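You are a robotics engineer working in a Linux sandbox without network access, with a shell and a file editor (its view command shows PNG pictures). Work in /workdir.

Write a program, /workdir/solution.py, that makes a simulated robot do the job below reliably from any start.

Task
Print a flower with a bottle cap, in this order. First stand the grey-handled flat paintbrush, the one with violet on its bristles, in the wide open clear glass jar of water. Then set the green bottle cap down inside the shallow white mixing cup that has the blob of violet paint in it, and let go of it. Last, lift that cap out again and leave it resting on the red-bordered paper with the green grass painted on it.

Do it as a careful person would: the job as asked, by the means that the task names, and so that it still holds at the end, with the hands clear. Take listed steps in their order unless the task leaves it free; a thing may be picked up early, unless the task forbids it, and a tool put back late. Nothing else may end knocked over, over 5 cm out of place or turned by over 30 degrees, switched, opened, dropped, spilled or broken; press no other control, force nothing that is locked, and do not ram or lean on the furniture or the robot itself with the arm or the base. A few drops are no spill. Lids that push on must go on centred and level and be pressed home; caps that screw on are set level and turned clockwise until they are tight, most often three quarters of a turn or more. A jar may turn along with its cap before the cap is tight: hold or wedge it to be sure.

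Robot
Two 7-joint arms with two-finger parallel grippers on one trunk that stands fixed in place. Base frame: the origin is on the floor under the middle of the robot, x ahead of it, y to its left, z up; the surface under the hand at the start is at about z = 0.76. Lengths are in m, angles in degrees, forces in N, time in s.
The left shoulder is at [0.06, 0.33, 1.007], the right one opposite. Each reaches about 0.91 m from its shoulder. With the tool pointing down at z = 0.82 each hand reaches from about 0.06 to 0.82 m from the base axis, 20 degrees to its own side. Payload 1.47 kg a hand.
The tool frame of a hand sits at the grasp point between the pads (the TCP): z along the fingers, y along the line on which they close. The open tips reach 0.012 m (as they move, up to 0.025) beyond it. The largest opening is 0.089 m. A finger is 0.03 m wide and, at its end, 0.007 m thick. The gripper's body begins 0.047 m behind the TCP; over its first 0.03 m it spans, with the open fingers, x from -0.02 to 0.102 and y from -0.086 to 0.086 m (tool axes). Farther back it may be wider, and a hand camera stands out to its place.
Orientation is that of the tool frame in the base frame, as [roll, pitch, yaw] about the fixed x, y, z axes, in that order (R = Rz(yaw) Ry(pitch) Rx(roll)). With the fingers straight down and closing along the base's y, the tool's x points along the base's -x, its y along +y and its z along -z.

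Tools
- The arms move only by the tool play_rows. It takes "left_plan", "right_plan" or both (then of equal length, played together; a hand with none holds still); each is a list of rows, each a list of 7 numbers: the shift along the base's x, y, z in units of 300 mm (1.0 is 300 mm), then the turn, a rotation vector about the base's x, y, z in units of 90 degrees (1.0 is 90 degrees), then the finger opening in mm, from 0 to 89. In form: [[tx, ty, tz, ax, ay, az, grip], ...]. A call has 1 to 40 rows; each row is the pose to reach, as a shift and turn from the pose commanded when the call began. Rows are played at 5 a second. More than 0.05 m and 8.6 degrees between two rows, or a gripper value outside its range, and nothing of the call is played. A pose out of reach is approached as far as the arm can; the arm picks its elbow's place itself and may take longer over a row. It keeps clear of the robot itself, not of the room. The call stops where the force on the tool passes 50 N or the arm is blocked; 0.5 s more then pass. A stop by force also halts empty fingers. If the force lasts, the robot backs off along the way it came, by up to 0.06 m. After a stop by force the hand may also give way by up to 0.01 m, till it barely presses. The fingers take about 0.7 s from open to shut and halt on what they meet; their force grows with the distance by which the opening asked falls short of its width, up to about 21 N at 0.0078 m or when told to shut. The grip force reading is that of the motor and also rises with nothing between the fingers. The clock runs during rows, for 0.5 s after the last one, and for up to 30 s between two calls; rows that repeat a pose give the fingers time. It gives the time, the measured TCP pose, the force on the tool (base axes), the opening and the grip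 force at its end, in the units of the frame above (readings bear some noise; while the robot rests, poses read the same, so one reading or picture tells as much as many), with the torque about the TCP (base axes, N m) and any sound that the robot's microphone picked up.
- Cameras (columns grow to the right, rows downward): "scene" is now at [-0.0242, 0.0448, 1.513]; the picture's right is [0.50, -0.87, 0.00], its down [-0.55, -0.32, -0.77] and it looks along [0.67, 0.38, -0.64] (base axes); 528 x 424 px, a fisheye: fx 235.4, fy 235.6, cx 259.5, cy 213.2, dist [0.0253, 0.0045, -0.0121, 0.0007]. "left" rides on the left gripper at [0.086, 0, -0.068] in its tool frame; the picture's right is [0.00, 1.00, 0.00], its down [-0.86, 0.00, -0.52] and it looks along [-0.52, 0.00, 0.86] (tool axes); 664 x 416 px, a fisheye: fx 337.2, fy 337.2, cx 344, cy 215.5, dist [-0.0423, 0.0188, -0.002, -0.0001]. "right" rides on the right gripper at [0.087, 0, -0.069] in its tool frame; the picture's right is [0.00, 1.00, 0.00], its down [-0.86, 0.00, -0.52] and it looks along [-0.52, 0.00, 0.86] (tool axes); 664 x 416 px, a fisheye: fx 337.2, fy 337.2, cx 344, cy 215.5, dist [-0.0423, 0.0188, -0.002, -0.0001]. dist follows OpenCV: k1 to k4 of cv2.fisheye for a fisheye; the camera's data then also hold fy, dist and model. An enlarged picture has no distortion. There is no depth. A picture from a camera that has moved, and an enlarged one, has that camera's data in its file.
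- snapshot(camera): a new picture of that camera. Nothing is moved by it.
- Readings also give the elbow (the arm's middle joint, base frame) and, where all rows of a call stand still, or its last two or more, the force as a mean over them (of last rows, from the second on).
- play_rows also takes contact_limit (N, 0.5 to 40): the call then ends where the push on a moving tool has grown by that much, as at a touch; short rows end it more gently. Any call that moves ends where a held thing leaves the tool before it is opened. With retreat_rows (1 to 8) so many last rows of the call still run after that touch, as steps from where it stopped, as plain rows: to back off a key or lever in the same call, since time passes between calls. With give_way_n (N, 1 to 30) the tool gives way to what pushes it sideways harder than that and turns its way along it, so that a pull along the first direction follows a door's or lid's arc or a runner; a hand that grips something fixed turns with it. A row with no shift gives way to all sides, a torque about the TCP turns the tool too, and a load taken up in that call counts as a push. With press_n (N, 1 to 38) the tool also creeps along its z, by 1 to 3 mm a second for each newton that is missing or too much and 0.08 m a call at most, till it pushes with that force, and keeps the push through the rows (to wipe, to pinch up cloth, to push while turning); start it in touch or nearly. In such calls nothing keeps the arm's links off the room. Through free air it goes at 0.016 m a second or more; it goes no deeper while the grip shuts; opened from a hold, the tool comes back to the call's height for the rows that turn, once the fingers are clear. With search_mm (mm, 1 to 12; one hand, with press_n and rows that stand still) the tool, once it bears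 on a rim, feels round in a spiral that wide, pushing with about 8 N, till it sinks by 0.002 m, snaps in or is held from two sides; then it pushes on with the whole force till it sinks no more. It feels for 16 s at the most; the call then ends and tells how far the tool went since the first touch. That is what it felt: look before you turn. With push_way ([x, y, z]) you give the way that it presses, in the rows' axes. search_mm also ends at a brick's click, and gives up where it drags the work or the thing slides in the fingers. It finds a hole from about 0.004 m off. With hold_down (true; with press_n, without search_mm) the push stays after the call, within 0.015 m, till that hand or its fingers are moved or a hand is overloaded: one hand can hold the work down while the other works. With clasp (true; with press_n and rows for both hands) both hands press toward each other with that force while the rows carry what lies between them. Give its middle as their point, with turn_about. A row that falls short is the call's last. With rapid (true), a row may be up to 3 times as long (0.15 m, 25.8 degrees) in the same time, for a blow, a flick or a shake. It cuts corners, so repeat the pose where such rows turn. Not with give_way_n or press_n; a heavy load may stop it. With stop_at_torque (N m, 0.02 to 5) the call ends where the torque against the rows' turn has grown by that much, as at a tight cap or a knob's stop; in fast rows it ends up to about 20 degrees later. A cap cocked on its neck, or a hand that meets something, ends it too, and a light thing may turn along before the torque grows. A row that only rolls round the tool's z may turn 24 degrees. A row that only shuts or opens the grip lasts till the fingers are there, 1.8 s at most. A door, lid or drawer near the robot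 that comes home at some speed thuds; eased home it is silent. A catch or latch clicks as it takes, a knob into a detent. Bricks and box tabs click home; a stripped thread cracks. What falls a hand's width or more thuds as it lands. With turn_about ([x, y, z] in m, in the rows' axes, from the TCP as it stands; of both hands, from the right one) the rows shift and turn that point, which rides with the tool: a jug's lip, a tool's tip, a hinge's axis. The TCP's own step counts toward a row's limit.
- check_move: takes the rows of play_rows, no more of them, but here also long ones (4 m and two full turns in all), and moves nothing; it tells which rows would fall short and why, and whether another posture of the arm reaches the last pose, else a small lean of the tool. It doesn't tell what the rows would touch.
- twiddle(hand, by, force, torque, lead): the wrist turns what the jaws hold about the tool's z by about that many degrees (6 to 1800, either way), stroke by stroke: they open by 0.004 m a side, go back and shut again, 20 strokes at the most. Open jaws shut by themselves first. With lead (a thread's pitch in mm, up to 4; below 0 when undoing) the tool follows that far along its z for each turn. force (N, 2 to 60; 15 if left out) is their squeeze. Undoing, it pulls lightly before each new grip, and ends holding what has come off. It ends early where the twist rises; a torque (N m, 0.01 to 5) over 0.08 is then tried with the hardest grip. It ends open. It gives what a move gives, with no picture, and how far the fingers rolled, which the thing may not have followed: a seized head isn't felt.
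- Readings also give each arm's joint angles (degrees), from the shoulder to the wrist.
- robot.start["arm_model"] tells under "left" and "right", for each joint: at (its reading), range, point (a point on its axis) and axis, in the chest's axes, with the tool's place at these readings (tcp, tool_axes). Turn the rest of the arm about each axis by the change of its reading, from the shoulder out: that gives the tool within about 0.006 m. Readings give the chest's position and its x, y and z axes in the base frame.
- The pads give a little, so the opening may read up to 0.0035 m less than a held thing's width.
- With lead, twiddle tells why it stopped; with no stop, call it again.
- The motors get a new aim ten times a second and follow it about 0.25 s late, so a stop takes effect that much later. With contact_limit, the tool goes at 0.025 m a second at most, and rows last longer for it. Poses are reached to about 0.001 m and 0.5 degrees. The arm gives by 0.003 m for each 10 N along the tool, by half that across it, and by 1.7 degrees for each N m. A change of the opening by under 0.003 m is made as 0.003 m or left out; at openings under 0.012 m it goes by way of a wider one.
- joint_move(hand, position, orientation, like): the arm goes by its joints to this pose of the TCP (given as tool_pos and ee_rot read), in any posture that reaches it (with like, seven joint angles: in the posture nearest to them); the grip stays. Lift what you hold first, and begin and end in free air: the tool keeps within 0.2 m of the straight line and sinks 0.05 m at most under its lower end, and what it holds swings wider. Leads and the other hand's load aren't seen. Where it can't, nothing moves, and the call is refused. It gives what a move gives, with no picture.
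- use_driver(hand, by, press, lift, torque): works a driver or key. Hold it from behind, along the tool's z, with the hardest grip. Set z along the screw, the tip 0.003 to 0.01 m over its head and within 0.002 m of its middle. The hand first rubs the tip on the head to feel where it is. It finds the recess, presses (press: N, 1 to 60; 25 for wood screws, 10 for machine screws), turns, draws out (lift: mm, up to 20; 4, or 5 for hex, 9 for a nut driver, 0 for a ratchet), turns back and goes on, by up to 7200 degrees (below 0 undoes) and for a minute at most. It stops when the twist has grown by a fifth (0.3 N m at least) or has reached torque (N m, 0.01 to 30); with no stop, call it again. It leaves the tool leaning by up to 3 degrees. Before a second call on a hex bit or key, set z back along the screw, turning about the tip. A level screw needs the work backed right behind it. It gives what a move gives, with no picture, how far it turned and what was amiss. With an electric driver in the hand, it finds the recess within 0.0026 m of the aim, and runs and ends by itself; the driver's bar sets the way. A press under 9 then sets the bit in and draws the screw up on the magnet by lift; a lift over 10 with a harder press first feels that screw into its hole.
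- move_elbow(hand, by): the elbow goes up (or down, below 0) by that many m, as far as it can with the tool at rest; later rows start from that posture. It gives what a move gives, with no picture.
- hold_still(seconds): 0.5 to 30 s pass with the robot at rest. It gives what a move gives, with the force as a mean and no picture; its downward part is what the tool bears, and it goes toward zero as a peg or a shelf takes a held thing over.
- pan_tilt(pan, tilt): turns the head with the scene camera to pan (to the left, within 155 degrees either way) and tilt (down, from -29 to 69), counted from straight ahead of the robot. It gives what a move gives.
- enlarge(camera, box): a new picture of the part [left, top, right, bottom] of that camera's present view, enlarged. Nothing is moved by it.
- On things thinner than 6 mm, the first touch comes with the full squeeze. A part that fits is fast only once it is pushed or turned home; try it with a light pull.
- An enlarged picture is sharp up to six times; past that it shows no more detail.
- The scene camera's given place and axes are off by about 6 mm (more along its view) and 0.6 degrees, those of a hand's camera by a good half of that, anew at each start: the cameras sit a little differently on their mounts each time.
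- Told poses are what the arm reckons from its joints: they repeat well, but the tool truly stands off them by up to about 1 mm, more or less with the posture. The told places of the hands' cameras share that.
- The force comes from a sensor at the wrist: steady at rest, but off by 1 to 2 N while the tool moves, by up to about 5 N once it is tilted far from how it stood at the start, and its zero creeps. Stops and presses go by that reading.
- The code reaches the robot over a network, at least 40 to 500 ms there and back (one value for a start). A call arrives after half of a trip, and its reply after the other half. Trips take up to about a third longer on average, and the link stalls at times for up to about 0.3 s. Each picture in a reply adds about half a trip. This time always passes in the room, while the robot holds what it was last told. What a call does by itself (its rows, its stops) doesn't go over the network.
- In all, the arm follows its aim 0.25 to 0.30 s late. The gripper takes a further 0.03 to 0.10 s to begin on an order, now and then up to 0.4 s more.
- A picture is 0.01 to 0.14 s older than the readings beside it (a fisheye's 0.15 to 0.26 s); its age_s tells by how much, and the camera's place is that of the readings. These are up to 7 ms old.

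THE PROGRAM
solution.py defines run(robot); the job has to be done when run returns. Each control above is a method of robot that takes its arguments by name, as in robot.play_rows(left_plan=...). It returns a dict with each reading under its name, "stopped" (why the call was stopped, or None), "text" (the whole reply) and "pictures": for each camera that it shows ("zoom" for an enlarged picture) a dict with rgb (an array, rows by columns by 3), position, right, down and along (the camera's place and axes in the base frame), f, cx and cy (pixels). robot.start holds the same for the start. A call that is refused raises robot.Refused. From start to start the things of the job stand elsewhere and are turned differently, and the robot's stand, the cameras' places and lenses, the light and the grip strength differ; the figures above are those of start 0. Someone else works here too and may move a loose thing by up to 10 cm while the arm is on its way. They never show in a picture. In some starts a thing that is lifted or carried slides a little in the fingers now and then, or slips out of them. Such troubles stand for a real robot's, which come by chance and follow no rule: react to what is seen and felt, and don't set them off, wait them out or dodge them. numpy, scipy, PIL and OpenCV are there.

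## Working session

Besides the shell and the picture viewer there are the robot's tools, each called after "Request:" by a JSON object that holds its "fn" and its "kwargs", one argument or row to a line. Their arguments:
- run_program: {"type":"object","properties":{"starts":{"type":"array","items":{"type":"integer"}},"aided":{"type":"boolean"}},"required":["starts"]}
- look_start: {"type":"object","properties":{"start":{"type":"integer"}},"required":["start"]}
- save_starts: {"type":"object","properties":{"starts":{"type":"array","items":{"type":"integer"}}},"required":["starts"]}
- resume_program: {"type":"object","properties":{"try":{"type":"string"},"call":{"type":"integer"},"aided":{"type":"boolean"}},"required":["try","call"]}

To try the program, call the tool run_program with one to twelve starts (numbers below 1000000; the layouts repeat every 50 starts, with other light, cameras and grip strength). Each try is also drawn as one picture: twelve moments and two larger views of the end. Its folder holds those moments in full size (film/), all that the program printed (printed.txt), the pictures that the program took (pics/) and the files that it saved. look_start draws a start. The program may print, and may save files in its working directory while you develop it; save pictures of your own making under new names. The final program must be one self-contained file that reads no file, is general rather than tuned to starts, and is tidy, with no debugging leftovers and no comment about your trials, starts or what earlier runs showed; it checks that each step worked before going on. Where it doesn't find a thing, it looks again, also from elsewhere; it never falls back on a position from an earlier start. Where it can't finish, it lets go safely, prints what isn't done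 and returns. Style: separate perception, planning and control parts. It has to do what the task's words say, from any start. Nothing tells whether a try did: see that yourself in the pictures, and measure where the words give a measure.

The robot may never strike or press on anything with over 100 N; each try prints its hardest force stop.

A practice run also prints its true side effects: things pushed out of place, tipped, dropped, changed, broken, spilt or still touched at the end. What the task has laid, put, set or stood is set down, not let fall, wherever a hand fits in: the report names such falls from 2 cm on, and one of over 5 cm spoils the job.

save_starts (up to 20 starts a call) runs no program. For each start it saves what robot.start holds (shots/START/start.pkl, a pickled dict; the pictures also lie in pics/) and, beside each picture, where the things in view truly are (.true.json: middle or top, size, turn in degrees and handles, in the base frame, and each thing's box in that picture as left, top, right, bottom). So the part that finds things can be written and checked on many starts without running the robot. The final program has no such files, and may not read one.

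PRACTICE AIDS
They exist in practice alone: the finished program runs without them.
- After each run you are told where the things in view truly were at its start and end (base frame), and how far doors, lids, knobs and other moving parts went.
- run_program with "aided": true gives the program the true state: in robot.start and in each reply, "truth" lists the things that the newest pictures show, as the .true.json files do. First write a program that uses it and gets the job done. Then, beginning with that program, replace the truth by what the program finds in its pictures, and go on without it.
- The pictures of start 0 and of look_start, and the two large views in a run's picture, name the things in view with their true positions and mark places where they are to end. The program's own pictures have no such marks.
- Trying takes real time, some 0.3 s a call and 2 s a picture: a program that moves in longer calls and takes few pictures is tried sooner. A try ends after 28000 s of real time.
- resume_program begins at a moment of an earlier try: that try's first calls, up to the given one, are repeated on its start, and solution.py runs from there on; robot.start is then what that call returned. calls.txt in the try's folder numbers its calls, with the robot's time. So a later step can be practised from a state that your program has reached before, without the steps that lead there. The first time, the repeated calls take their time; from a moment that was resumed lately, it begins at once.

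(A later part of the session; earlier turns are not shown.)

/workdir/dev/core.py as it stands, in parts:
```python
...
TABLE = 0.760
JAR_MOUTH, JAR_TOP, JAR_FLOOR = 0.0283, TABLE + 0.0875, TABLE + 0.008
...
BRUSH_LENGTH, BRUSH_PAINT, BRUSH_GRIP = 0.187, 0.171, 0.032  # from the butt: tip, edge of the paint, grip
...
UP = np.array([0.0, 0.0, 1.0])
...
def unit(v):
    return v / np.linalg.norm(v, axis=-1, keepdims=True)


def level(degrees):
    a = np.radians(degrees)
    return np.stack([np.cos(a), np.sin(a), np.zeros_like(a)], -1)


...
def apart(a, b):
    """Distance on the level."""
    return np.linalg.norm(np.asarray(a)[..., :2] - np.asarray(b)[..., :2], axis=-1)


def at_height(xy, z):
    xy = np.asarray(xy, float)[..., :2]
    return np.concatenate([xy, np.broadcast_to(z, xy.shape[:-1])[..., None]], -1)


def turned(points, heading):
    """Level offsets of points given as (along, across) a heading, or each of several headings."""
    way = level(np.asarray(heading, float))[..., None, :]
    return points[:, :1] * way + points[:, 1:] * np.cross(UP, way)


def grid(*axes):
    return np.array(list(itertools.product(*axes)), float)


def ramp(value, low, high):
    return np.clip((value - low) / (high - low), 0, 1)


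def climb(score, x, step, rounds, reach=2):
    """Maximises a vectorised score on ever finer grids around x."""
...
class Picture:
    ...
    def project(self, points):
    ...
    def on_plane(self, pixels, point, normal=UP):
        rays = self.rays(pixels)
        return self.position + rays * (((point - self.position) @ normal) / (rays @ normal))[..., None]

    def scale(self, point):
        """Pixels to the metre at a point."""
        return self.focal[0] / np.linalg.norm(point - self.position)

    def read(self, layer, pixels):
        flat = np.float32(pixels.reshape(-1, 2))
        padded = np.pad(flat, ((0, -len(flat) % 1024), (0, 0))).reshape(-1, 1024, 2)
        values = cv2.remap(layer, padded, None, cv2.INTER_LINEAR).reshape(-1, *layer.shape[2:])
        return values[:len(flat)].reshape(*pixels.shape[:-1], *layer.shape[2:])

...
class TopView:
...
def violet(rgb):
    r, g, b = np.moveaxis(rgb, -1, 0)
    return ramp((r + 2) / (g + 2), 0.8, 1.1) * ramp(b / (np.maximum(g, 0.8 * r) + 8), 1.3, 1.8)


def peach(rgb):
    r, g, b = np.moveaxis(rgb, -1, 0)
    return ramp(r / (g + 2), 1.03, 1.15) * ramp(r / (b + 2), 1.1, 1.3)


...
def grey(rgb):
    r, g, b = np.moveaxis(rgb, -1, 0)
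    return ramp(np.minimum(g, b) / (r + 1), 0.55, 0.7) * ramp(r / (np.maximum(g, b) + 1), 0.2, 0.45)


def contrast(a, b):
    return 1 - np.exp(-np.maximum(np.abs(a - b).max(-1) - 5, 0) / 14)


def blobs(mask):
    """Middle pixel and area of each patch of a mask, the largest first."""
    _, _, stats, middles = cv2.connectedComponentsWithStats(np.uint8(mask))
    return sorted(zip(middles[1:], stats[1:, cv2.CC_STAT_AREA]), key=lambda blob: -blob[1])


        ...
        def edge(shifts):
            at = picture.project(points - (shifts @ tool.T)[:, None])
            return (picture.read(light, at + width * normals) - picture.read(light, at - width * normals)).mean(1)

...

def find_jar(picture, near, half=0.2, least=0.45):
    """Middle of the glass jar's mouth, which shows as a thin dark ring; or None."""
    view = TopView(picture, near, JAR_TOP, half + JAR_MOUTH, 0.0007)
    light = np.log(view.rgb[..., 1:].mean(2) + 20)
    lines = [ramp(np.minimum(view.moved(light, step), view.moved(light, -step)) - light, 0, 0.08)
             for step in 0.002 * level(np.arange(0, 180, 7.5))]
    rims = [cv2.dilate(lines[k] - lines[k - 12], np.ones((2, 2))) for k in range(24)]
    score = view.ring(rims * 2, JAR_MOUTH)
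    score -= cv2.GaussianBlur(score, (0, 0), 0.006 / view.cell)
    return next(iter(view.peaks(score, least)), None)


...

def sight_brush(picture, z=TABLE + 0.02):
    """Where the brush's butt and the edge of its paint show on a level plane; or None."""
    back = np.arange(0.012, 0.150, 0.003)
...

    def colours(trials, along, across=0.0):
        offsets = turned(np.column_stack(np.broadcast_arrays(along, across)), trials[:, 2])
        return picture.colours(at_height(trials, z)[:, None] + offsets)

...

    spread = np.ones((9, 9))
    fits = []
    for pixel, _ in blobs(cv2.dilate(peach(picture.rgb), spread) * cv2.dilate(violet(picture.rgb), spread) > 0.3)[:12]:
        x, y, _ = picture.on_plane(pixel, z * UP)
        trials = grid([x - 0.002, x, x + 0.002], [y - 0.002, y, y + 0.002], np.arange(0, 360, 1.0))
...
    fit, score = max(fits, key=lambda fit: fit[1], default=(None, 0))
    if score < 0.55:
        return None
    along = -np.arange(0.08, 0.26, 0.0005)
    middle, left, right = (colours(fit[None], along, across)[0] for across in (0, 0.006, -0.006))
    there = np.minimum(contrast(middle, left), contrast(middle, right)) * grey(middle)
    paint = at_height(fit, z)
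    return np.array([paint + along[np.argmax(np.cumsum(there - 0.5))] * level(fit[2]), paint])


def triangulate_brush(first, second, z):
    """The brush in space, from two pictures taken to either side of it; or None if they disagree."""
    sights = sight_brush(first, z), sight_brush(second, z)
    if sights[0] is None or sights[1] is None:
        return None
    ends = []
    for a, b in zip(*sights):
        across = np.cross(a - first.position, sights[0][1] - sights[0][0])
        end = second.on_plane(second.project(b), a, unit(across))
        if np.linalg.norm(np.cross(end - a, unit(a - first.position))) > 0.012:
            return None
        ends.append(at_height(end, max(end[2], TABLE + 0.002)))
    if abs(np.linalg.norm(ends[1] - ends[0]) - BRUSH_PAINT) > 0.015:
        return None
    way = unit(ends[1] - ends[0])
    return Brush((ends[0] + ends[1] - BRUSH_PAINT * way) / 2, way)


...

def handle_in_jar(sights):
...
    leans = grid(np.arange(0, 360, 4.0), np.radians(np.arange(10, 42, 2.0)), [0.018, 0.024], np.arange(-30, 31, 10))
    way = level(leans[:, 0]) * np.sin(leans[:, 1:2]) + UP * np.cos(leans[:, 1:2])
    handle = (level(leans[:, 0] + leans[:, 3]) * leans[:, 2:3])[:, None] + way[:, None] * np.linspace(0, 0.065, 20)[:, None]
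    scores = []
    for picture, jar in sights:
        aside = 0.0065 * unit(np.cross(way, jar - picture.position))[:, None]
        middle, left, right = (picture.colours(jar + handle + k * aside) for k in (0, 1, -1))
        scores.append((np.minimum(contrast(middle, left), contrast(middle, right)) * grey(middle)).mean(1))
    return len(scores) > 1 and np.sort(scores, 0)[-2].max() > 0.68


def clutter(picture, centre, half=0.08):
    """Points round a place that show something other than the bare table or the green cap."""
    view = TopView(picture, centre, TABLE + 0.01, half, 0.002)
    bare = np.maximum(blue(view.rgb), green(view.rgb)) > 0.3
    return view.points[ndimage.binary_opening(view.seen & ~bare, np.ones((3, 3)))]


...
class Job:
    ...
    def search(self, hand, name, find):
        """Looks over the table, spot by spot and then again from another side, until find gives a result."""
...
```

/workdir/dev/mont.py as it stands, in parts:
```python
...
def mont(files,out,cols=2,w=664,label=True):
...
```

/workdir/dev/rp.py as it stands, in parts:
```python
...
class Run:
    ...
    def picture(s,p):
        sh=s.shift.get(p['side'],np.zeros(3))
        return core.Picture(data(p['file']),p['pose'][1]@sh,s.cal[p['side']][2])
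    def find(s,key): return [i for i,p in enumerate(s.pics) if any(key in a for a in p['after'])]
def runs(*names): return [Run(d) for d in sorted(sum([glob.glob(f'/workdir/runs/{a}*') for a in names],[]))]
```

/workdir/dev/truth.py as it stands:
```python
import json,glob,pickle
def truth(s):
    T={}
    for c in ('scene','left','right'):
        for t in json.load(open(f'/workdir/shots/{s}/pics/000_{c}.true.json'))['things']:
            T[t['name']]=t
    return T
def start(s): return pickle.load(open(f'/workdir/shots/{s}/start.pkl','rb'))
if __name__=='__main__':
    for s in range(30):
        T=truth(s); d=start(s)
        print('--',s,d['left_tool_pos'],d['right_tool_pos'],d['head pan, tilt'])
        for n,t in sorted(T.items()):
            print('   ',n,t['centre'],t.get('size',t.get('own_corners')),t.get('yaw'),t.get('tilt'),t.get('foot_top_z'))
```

View /workdir/view/a.png

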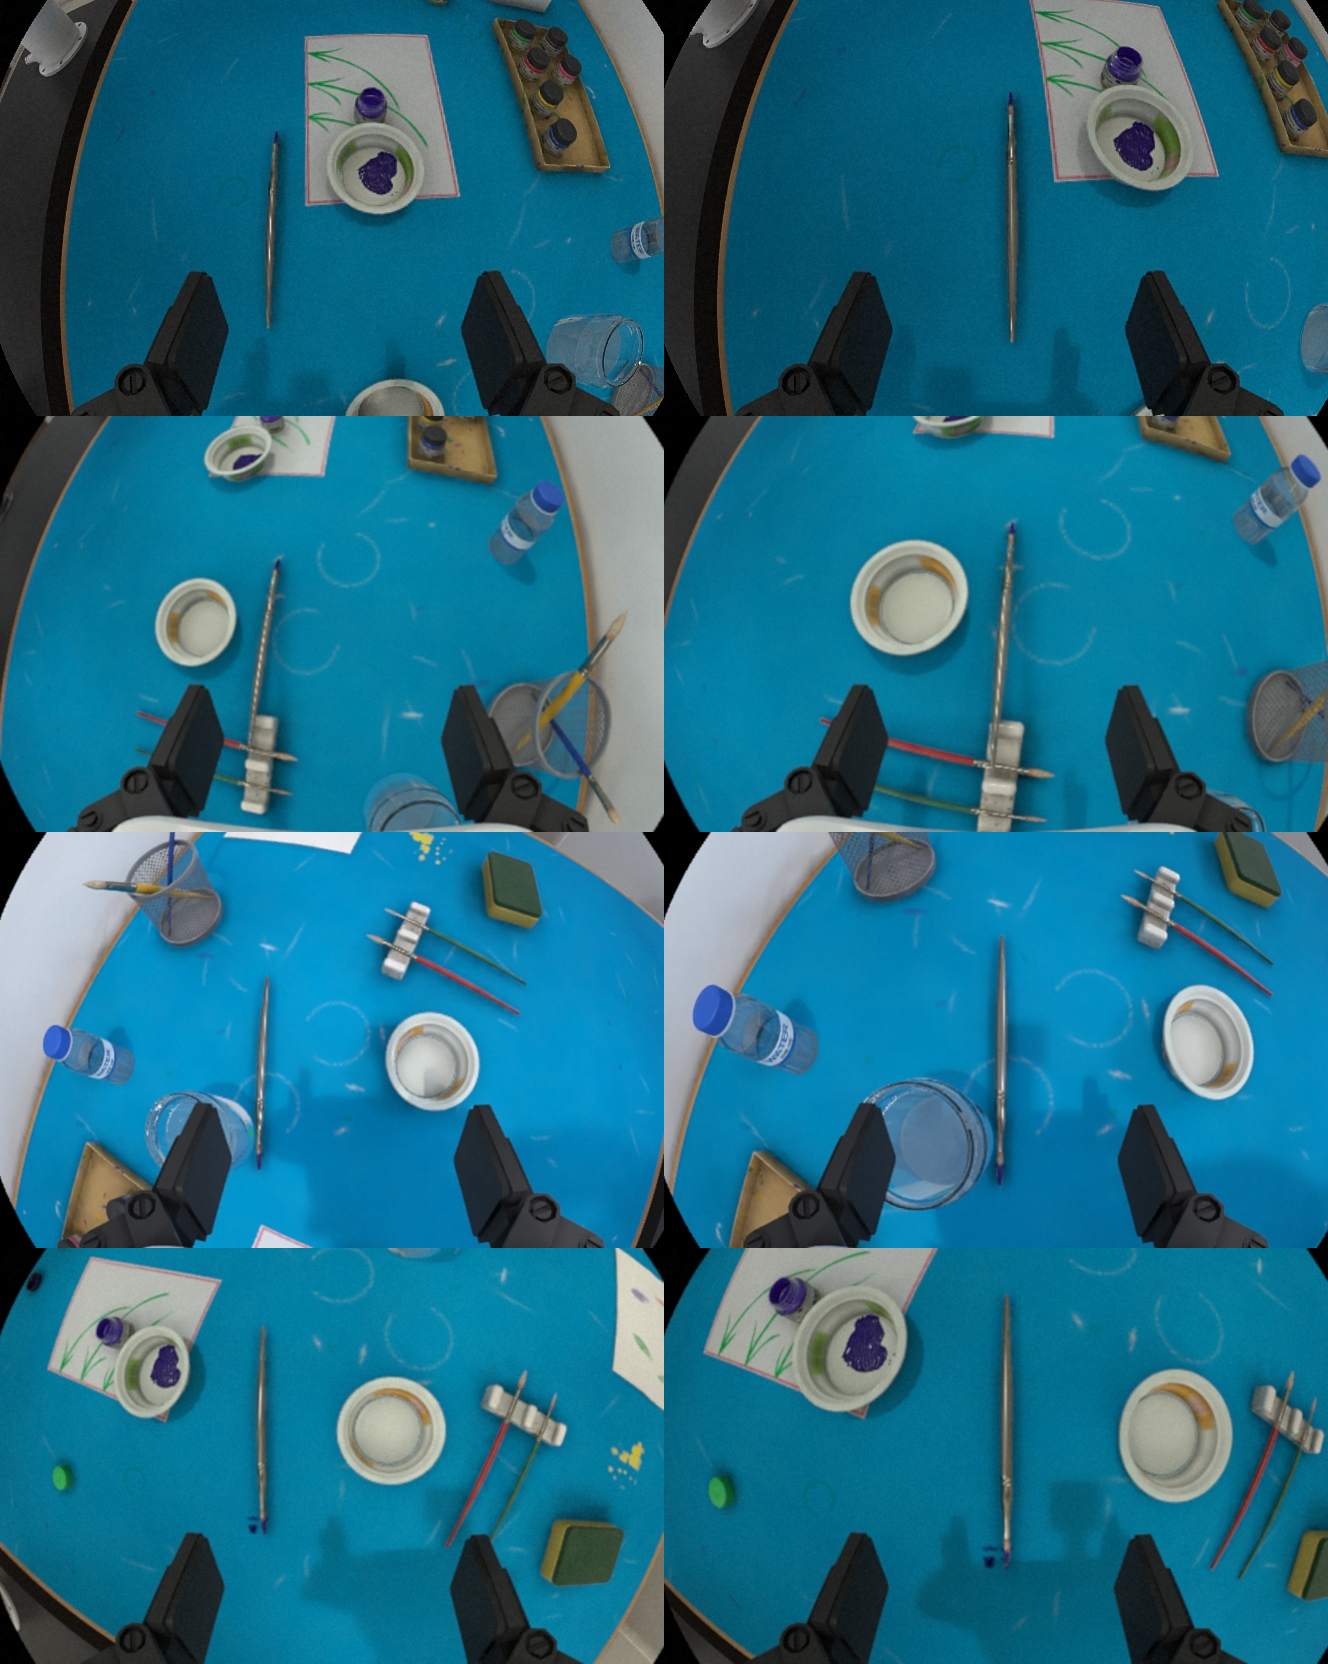

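```bash
cd /workdir/dev && sed -n '/not round/,/handle_in_jar True/p' ../runs/014_start107/log.txt | grep -v -e enlarge -e '\* [^w]' | cut -c1-100 | sed 's/ q \[.*//' | head -110 | awk '{printf "%s%s", $0, (NR%2?" | ":"\n")}'; cat > v1.py <<'E'
from rp import *; from mont import mont
ims=[]
for r in runs('014_start108'):
    idx=[i for i in r.find('sight_brush') if r.pics[i]['n']>50]
    for i in idx[:3]:
        p=r.pics[i]; P=r.picture(p); u=P.project(np.array([0.495,-0.133,0.764])).astype(int); im=cv2.imread(p['file'])
        if (u>20).all() and u[0]<im.shape[1]-20 and u[1]<im.shape[0]-20: ims.append(cv2.getRectSubPix(im,(70,70),tuple(map(float,u))))
for r in runs('014_start107'):
    for i in [i for i in r.find('find_jar') if r.pics[i]['n']>30][:7]: ims.append(cv2.imread(r.pics[i]['file']))
mont(ims,'/workdir/view/a.png',5,260)
E
python3 v1.py
```

```text
   !! the jar is not round the brush | 31 59.0 joint l [0.3596, 0.42, 1.0797] [180, 0, 0]
32 61.7 play_ r [0.7465, -0.3095, 1.0701] [180, 44, 151] |       * wide flat paintbrush [0.755, -0.315, 1.0] 143.0 88
33 64.8 joint r [0.5951, -0.3455, 1.0892] [168, -37, 37] |       * wide flat paintbrush [0.657, -0.315, 1.071] 28.0 12
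      > find_jar [0.8103, -0.3421, 0.8475] 0.4s | 35 67.2 joint r [0.6574, -0.3685, 1.0938] [166, -38, 36]
      * wide flat paintbrush [0.721, -0.34, 1.077] 26.0 11 |       * wide flat paintbrush [0.721, -0.34, 1.078] 26.0 11
      > find_jar None 0.2s | 37 69.2 joint r [0.6271, -0.2793, 1.0895] [168, -37, 44]
      * wide flat paintbrush [0.685, -0.241, 1.071] 35.0 12 |       * wide flat paintbrush [0.685, -0.242, 1.071] 35.0 12
      > find_jar [0.8104, -0.3424, 0.8475] 0.4s | 39 71.4 joint r [0.6568, -0.3693, 1.0933] [166, -38, 36]
      * wide flat paintbrush [0.721, -0.341, 1.077] 26.0 12 |       * wide flat paintbrush [0.721, -0.341, 1.078] 26.0 12
      > find_jar None 0.1s | 41 73.3 joint r [0.6193, -0.4606, 1.0897] [168, -37, 25]
      * wide flat paintbrush [0.686, -0.443, 1.071] 17.0 11 |       > find_jar [0.8111, -0.3421, 0.8475] 0.5s
43 75.6 joint r [0.658, -0.3673, 1.0945] [166, -38, 36] |       * wide flat paintbrush [0.722, -0.339, 1.078] 26.0 12
      * wide flat paintbrush [0.722, -0.34, 1.078] 26.0 12 |       > find_jar None 0.1s
45 78.7 joint r [0.3523, -0.2926, 1.0888] [168, -37, 48] |       * wide flat paintbrush [0.408, -0.249, 1.069] 40.0 12
      > find_jar None 0.4s | 47 81.2 joint r [0.34, -0.4428, 1.0895] [168, -37, 20]
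      * wide flat paintbrush [0.41, -0.432, 1.07] 11.0 12 |       * wide flat paintbrush [0.41, -0.431, 1.07] 11.0 12
      > find_jar None 0.4s | 49 85.3 joint r [0.6294, -0.0701, 1.0866] [-180, -40, 25]
      * wide flat paintbrush [0.695, -0.041, 1.07] 25.0 4 |       > find_jar [0.613, -0.1803, 0.8475] 0.4s
51 88.2 joint r [0.4585, -0.2235, 1.091] [-180, -42, 15] |       * wide flat paintbrush [0.53, -0.205, 1.077] 15.0 3
      * wide flat paintbrush [0.53, -0.205, 1.076] 15.0 3 |       > find_jar None 0.2s
53 90.2 joint r [0.3671, -0.1, 1.0865] [-180, -40, 37] |       * wide flat paintbrush [0.426, -0.057, 1.069] 37.0 5
      * wide flat paintbrush [0.426, -0.056, 1.069] 37.0 5 |       > find_jar None 0.6s
55 93.8 joint r [0.6496, 0.1277, 1.0863] [-180, -40, 38] |       * wide flat paintbrush [0.708, 0.172, 1.069] 38.0 5
      * wide flat paintbrush [0.708, 0.171, 1.07] 38.0 5 |       > find_jar None 0.5s
57 97.6 joint r [0.3983, 0.101, 1.0867] [180, -40, 52] |       * wide flat paintbrush [0.444, 0.158, 1.07] 52.0 5
      > find_jar None 0.5s | 59 101.8 joint r [0.6307, 0.2964, 1.0454] [-180, -52, 48]
      * wide flat paintbrush [0.683, 0.352, 1.044] 48.0 7 |       > find_jar None 0.4s
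61 104.2 joint r [0.4184, 0.3162, 1.0865] [180, -40, 61] |       * wide flat paintbrush [0.456, 0.381, 1.069] 61.0 5
      > find_jar None 0.4s | 63 107.3 joint r [0.6356, -0.2697, 1.1069] [159, -19, 48]
      * wide flat paintbrush [0.694, -0.239, 1.066] 32.0 32 | 64 108.5 play_ r [0.6357, -0.2651, 1.1051] [159, -19, 49]
      * wide flat paintbrush [0.695, -0.234, 1.065] 32.0 32 |       > find_jar [0.8103, -0.3428, 0.8475] 0.5s
66 111.3 joint r [0.6501, -0.3401, 1.091] [180, -42, -1] |       * wide flat paintbrush [0.727, -0.342, 1.076] -1.0 4
      > find_jar [0.8123, -0.3415, 0.8475] 0.2s | 68 114.2 joint r [0.3598, -0.4204, 1.0801] [-180, 0, 0]
      * wide flat paintbrush [0.406, -0.421, 1.017] 0.0 46 | 69 117.7 joint l [0.6865, -0.1323, 1.0704] [136, 9, 54]
      * wide flat paintbrush [0.406, -0.42, 1.017] 0.0 46 |       > find_jar [0.8137, -0.3422, 0.8475] 0.0s
71 121.6 joint r [0.803, -0.3359, 1.0931] [180, 44, 149] |       * wide flat paintbrush [0.813, -0.342, 1.017] 115.0 90
      * wide flat paintbrush [0.813, -0.343, 1.017] 114.0 90 |       > find_jar [0.811, -0.34, 0.8475] 0.0s
      > find_bristles [0.8105, -0.3396, 0.9292] 0.1s | 73 123.4 play_ r [0.801, -0.3358, 1.1005] [180, 44, 149]
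      * wide flat paintbrush [0.811, -0.342, 1.024] 119.0 90 | 74 127.2 play_ r [0.8014, -0.3356, 1.0455] [180, 44, 149]
      * wide flat paintbrush [0.811, -0.342, 0.969] 120.0 90 |       > find_jar [0.8111, -0.3399, 0.8475] 0.0s
      > find_bristles [0.8091, -0.3397, 0.881] 0.1s | 76 134.6 play_ r [0.8045, -0.3363, 0.9348] [180, 44, 149]
      * wide flat paintbrush [0.815, -0.343, 0.858] 116.0 90 |       > find_jar [0.8112, -0.3398, 0.8475] 0.0s
78 136.7 play_ r [0.8046, -0.3363, 0.9348] [180, 44, 149] | 79 139.2 play_ r [0.7682, -0.3151, 1.0178] [180, 44, 149]
80 141.5 joint l [0.3596, 0.4202, 1.0797] [180, 0, 60] | 81 143.9 joint r [0.7088, -0.3714, 1.0324] [150, -1, 115]
      > find_jar [0.8117, -0.3449, 0.8475] 0.2s |       > handle_in_jar False 0.2s
83 146.4 joint r [0.7066, -0.4625, 0.9874] [154, -48, 84] |       > find_jar [0.811, -0.3442, 0.8475] 0.2s
      > handle_in_jar False 0.3s | 85 149.8 joint r [0.7096, -0.3061, 1.0327] [150, -1, 80]
      > find_jar [0.8117, -0.3442, 0.8475] 0.2s |       > handle_in_jar False 0.4s
   !! the brush is not seen in the jar | 87 152.6 play_ r [0.7097, -0.3066, 1.0327] [150, -1, 80]
88 155.3 joint r [0.653, -0.3654, 1.0891] [168, -37, 35] |       > find_jar [0.8114, -0.3424, 0.8475] 0.4s
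90 158.3 joint r [0.688, -0.3696, 1.0197] [166, -38, 36] |       > find_jar [0.812, -0.3432, 0.8475] 0.2s
92 161.4 joint r [0.6845, -0.3777, 1.0167] [143, -16, 91] |       > find_jar [0.8105, -0.344, 0.8475] 0.2s
      > handle_in_jar False 0.2s | 94 164.0 joint r [0.6839, -0.4474, 0.9826] [180, -55, 39]
      > find_jar [0.8112, -0.3433, 0.8475] 0.2s |       > handle_in_jar False 0.3s
96 167.7 joint r [0.7099, -0.3097, 1.0331] [150, -1, 80] |       > find_jar [0.8112, -0.344, 0.8475] 0.2s
```

View /workdir/view/a.png

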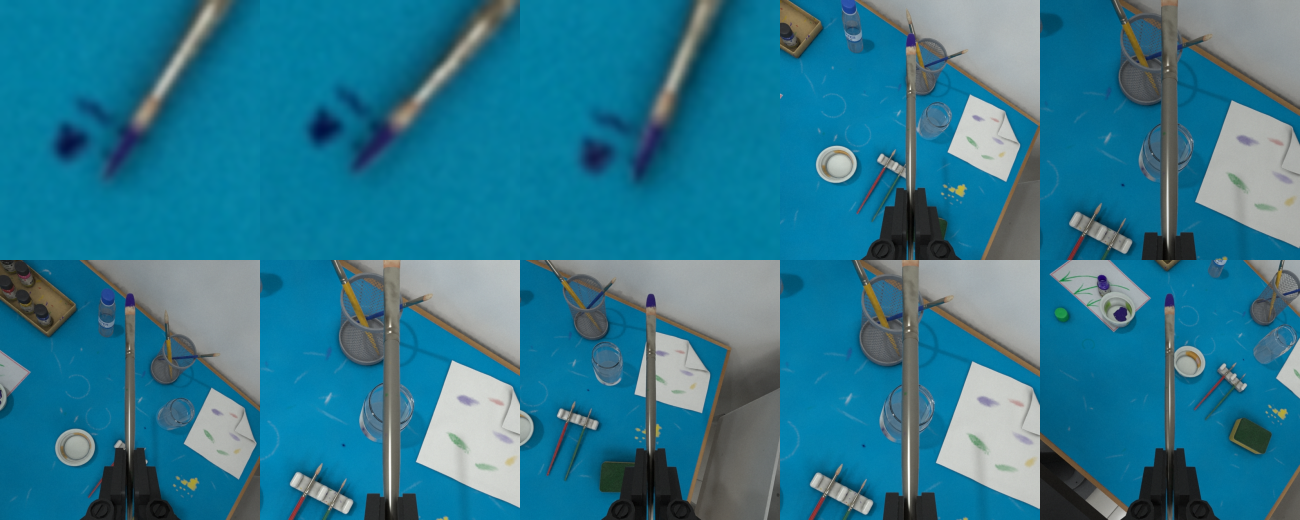

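```bash
cd /workdir/dev && cp core.py core_v2.py && python3 - <<'E'
s=open('core.py').read()
def rep(a,b,n=1):
    global s
    assert s.count(a)==n,(s.count(a),a)
    s=s.replace(a,b)
def between(a,b,new):
    global s
    i=s.index(a); j=s.index(b,i)
    s=s[:i]+new+s[j:]
between('def sight_brush','def triangulate_brush','''def bristle_seeds(picture, z):
    """Places on a level plane that may be the brush's paint, each with its distance beyond the paint's edge."""
    paint, spread = violet(picture.rgb), np.ones((9, 9))
    edges = blobs(cv2.dilate(peach(picture.rgb), spread) * cv2.dilate(paint, spread) > 0.3)
    seeds = [(picture.on_plane(pixel, z * UP), 0.0) for pixel, _ in edges[:12]]
    for pixel, area in blobs(paint > 0.2)[:20]:
        place = picture.on_plane(pixel, z * UP)
        if 2e-6 < area / picture.scale(place) ** 2 < 1e-4:
            seeds.append((place, 0.004))
    return seeds


def sight_brush(picture, z=TABLE + 0.02):
    """Where the brush's butt and the edge of its paint show on a level plane; or None."""
    back = np.arange(0.012, 0.150, 0.003)
    width = np.interp(BRUSH_PAINT - back, [0, 0.03, 0.06], [0.0015, 0.003, 0.0042])

    def colours(trials, along, across=0.0):
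        offsets = turned(np.column_stack(np.broadcast_arrays(along, across)), trials[:, 2])
        return picture.colours(at_height(trials, z)[:, None] + offsets)

    def likeness(trials):
        sides = [contrast(*(colours(trials, -back, sign * (width + gap)) for gap in (-0.0008, 0.0008)))
                 for sign in (-1, 1)]
        handle = (np.minimum(*sides) + sum(sides)) / 3 * grey(colours(trials, -back))
        painted = violet(colours(trials, np.array([0.001, 0.003, 0.006])))
        bare = colours(trials, np.array([-0.001, -0.003, -0.005]))
        return 0.7 * handle.mean(1) + 0.15 * (painted + (peach(bare) + grey(bare) * (1 - violet(bare))) / 2).mean(1)

    fits = []
    for place, beyond in bristle_seeds(picture, z):
        trials = grid(*(place[:2, None] + [-0.002, 0, 0.002]), np.arange(0, 360, 1.0))
        trials[:, :2] -= beyond * level(trials[:, 2])[:, :2]
        fits.append(climb(likeness, trials[np.argmax(likeness(trials))], [0.0007, 0.0007, 0.4], 6))
    fit, score = max(fits, key=lambda fit: fit[1], default=(None, 0))
    if score < 0.55:
        return None
    along = -np.arange(0.08, 0.26, 0.0005)
    middle, left, right = (colours(fit[None], along, across)[0] for across in (0, 0.006, -0.006))
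    there = np.minimum(contrast(middle, left), contrast(middle, right)) * grey(middle)
    paint = at_height(fit, z)
    return np.array([paint + along[np.argmax(np.cumsum(there - 0.5))] * level(fit[2]), paint])


''')
open('core.py','w').write(s)
E
cat > tsb.py <<'E'
from rp import *; import core,sys,inspect,time
from truth import truth
exec(inspect.getsource(core.sight_brush).replace('    if score < 0.55','    SC[:]=fits\n    if score < 0.0001'),core.__dict__); core.SC=[]
pos=[];neg=[];t0=time.process_time();cnt=0
for r in runs(*sys.argv[1:]):
    T=truth(r.start%50)['wide flat paintbrush']; cur=(T['centre'],T['yaw'],1); st={}
    for l in r.L:
        if l[:1].isdigit(): n=int(l.split()[0])
        m=re.search(r'\* wide flat paintbrush (\[.*\]) (\S+) (\S+)',l)
        if m: cur=(ast.literal_eval(m.group(1)),float(m.group(2)),m.group(3))
        if l[:1].isdigit() or m: st[n]=cur
    seen=set()
    for i,p in enumerate(r.pics):
        if p['side']!='right': continue
        c,yaw,_=st[p['n']]; c=np.array(c)
        key=tuple(np.round(p['pose'][0]/0.03))+tuple(np.round(c,2))
        if key in seen or c[2]>0.81: continue
        seen.add(key)
        P=r.picture(p); w=core.level(yaw); ends=np.array([c-0.0935*w,c+0.0935*w]); u=P.project(ends)
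        inside=(u>0).all() and (u[:,0]<P.rgb.shape[1]).all() and (u[:,1]<P.rgb.shape[0]).all()
        core.sight_brush(P); cnt+=1
        e=P.on_plane(P.project(c+0.0775*w),np.array([0,0,0.78]))
        good=[s for f,s in core.SC if core.apart(f,e)<0.015 and abs((f[2]-yaw+180)%360-180)<8]; bad=[s for f,s in core.SC if not(core.apart(f,e)<0.03 and abs((f[2]-yaw+180)%360-180)<15)]
        if inside: pos.append((round(float(max(good,default=0)),2),r.start,p['n'],p['file'][-9:-4]))
        neg.append((round(float(max(bad,default=0)),2),r.start,p['n']))
print(len(pos),sorted(pos)[:24]); print(len(neg),sorted(neg)[::-1][:8]); print((time.process_time()-t0)/cnt)
E
python3 tsb.py 014_start100 014_start101 014_start102 014_start108; python3 tsb.py 013
```

```text
47 [(0.0, 100, 40, 'right'), (0.0, 101, 44, 'right'), (0.0, 108, 91, '_zoom'), (0.51, 101, 5, '_zoom'), (0.66, 100, 42, 'right'), (0.67, 101, 41, '_zoom'), (0.7, 101, 31, '_zoom'), (0.7, 101, 64, 'right'), (0.71, 108, 62, '_zoom'), (0.72, 100, 37, '_zoom'), (0.72, 101, 14, 'right'), (0.72, 101, 46, 'right'), (0.72, 108, 85, '_zoom'), (0.73, 108, 10, 'right'), (0.73, 108, 64, '_zoom'), (0.73, 108, 66, '_zoom'), (0.74, 100, 55, '_zoom'), (0.74, 101, 59, '_zoom'), (0.75, 108, 89, '_zoom'), (0.77, 100, 10, 'right'), (0.77, 101, 11, '_zoom'), (0.77, 108, 87, '_zoom'), (0.78, 101, 3, '_zoom'), (0.78, 102, 10, 'right')]
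85 [(0.58, 108, 12), (0.56, 102, 5), (0.54, 100, 3), (0.52, 102, 29), (0.5, 102, 3), (0.49, 102, 12), (0.44, 108, 76), (0.44, 102, 52)]
0.17955713630588235
46 [(0.61, 51, 5, '_zoom'), (0.7, 66, 7, '_zoom'), (0.7, 79, 10, 'right'), (0.71, 55, 10, 'right'), (0.71, 57, 5, '_zoom'), (0.71, 73, 15, 'right'), (0.72, 56, 10, 'right'), (0.73, 66, 14, 'right'), (0.75, 53, 10, 'right'), (0.75, 54, 10, 'right'), (0.76, 52, 10, 'right'), (0.77, 51, 14, 'right'), (0.77, 64, 10, 'right'), (0.78, 56, 3, '_zoom'), (0.78, 79, 12, 'right'), (0.79, 59, 10, 'right'), (0.8, 57, 15, 'right'), (0.81, 56, 12, 'right'), (0.81, 59, 3, '_zoom'), (0.82, 53, 12, 'right'), (0.82, 59, 7, '_zoom'), (0.82, 79, 7, '_zoom'), (0.83, 51, 11, '_zoom'), (0.83, 53, 3, '_zoom')]
83 [(0.59, 51, 16), (0.58, 66, 11), (0.58, 57, 3), (0.57, 66, 16), (0.57, 66, 3), (0.57, 59, 12), (0.57, 53, 12), (0.56, 56, 12)]
0.18475052609638554
```

```bash
cd /workdir/dev && python3 - <<'E'
s=open('core.py').read()
def rep(a,b,n=1):
    global s
    assert s.count(a)==n,(s.count(a),a)
    s=s.replace(a,b)
def between(a,b,new):
    global s
    i=s.index(a); j=s.index(b,i)
    s=s[:i]+new+s[j:]
rep("    if score < 0.55:\n        return None\n    along","    if score < 0.62:\n        return None\n    along")
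rep('''def ramp(value''','''def disc(radius, step):
    """Level offsets that fill a circle."""
    offsets = at_height(grid(*[np.arange(-radius, radius + step / 2, step)] * 2), 0.0)
    return offsets[np.linalg.norm(offsets, axis=1) <= radius]


def ramp(value''')
between('def handle_in_jar','def clutter','''def handle_in_jar(sights):
    """Whether the same grey handle rises out of the jar's mouth in two of these (picture, jar) pairs."""
    pairs = np.array(list(itertools.product(disc(0.032, 0.004), disc(0.027, 0.003))))
    mouth, way = pairs[:, 1], unit(pairs[:, 1] - pairs[:, 0] + (JAR_TOP - JAR_FLOOR) * UP)
    handle = mouth[:, None] + way[:, None] * np.linspace(0, 0.07, 12)[:, None]
    scores = []
    for picture, jar in sights:
        aside = 0.0065 * unit(np.cross(way, jar - picture.position))[:, None]
        middle, left, right = (picture.colours(jar + handle + k * aside) for k in (0, 1, -1))
        scores.append((np.minimum(contrast(middle, left), contrast(middle, right)) * grey(middle)).mean(1))
    return len(scores) > 1 and np.sort(scores, 0)[-2].max() > 0.68


''')
open('core.py','w').write(s)
E
cat > hj.py <<'E'
from rp import *; import core,sys,inspect,time
exec(inspect.getsource(core.handle_in_jar).replace('return len(scores) > 1 and np.sort(scores, 0)[-2].max() > 0.68','return np.sort(scores, 0)[-2].max()'),core.__dict__)
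for r in runs(*sys.argv[1:]):
    idx=r.find('handle_in_jar'); groups=[]
    if r.d.split('/')[-1][:3]=='013': idx=[idx[0]-1,idx[0]]
    for i in idx:
        if groups and groups[-1][-1]==i-1: groups[-1].append(i)
        else: groups.append([i])
    out=[]
    for g in groups[:3]:
        S=[]
        for i in g:
            p=r.pics[i]; m=re.search(r'find_jar (\[.*\])',' '.join(p['after']).split('handle')[0].split('s >')[0])
            if m: S.append((r.picture(p),np.array(ast.literal_eval(m.group(1)))))
        t=time.process_time()
        out.append((r.pics[g[0]]['n'],[round(float(core.handle_in_jar(S[:k])),2) for k in range(2,len(S)+1)]))
    print(r.start,out)
print(time.process_time()-t)
E
python3 hj.py 013 014
```

```text
51 [(35, [0.91])]
52 [(31, [0.91])]
53 [(31, [0.99])]
54 [(31, [0.88])]
55 [(31, [0.79])]
56 [(31, [0.92])]
57 [(36, [0.95])]
59 [(32, [0.77])]
64 [(31, [0.97])]
66 [(35, [0.97])]
73 [(37, [0.91])]
79 [(31, [0.88])]
100 [(31, [0.49, 0.49]), (49, [0.48, 0.49]), (67, [0.52, 0.56])]
101 [(35, [0.51, 0.58]), (53, [0.55, 0.58]), (71, [0.5, 0.56])]
102 [(31, [0.62, 0.62]), (52, [0.54, 0.54]), (73, [0.56, 0.56])]
104 [(39, [0.93])]
105 [(33, [0.87])]
106 [(37, [0.73, 0.97])]
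107 [(82, [0.86, 0.96]), (93, [0.83, 0.96])]
108 [(32, [0.57, 0.65]), (56, [0.6, 0.6]), (112, [0.59, 0.63])]
0.842691944000002
```

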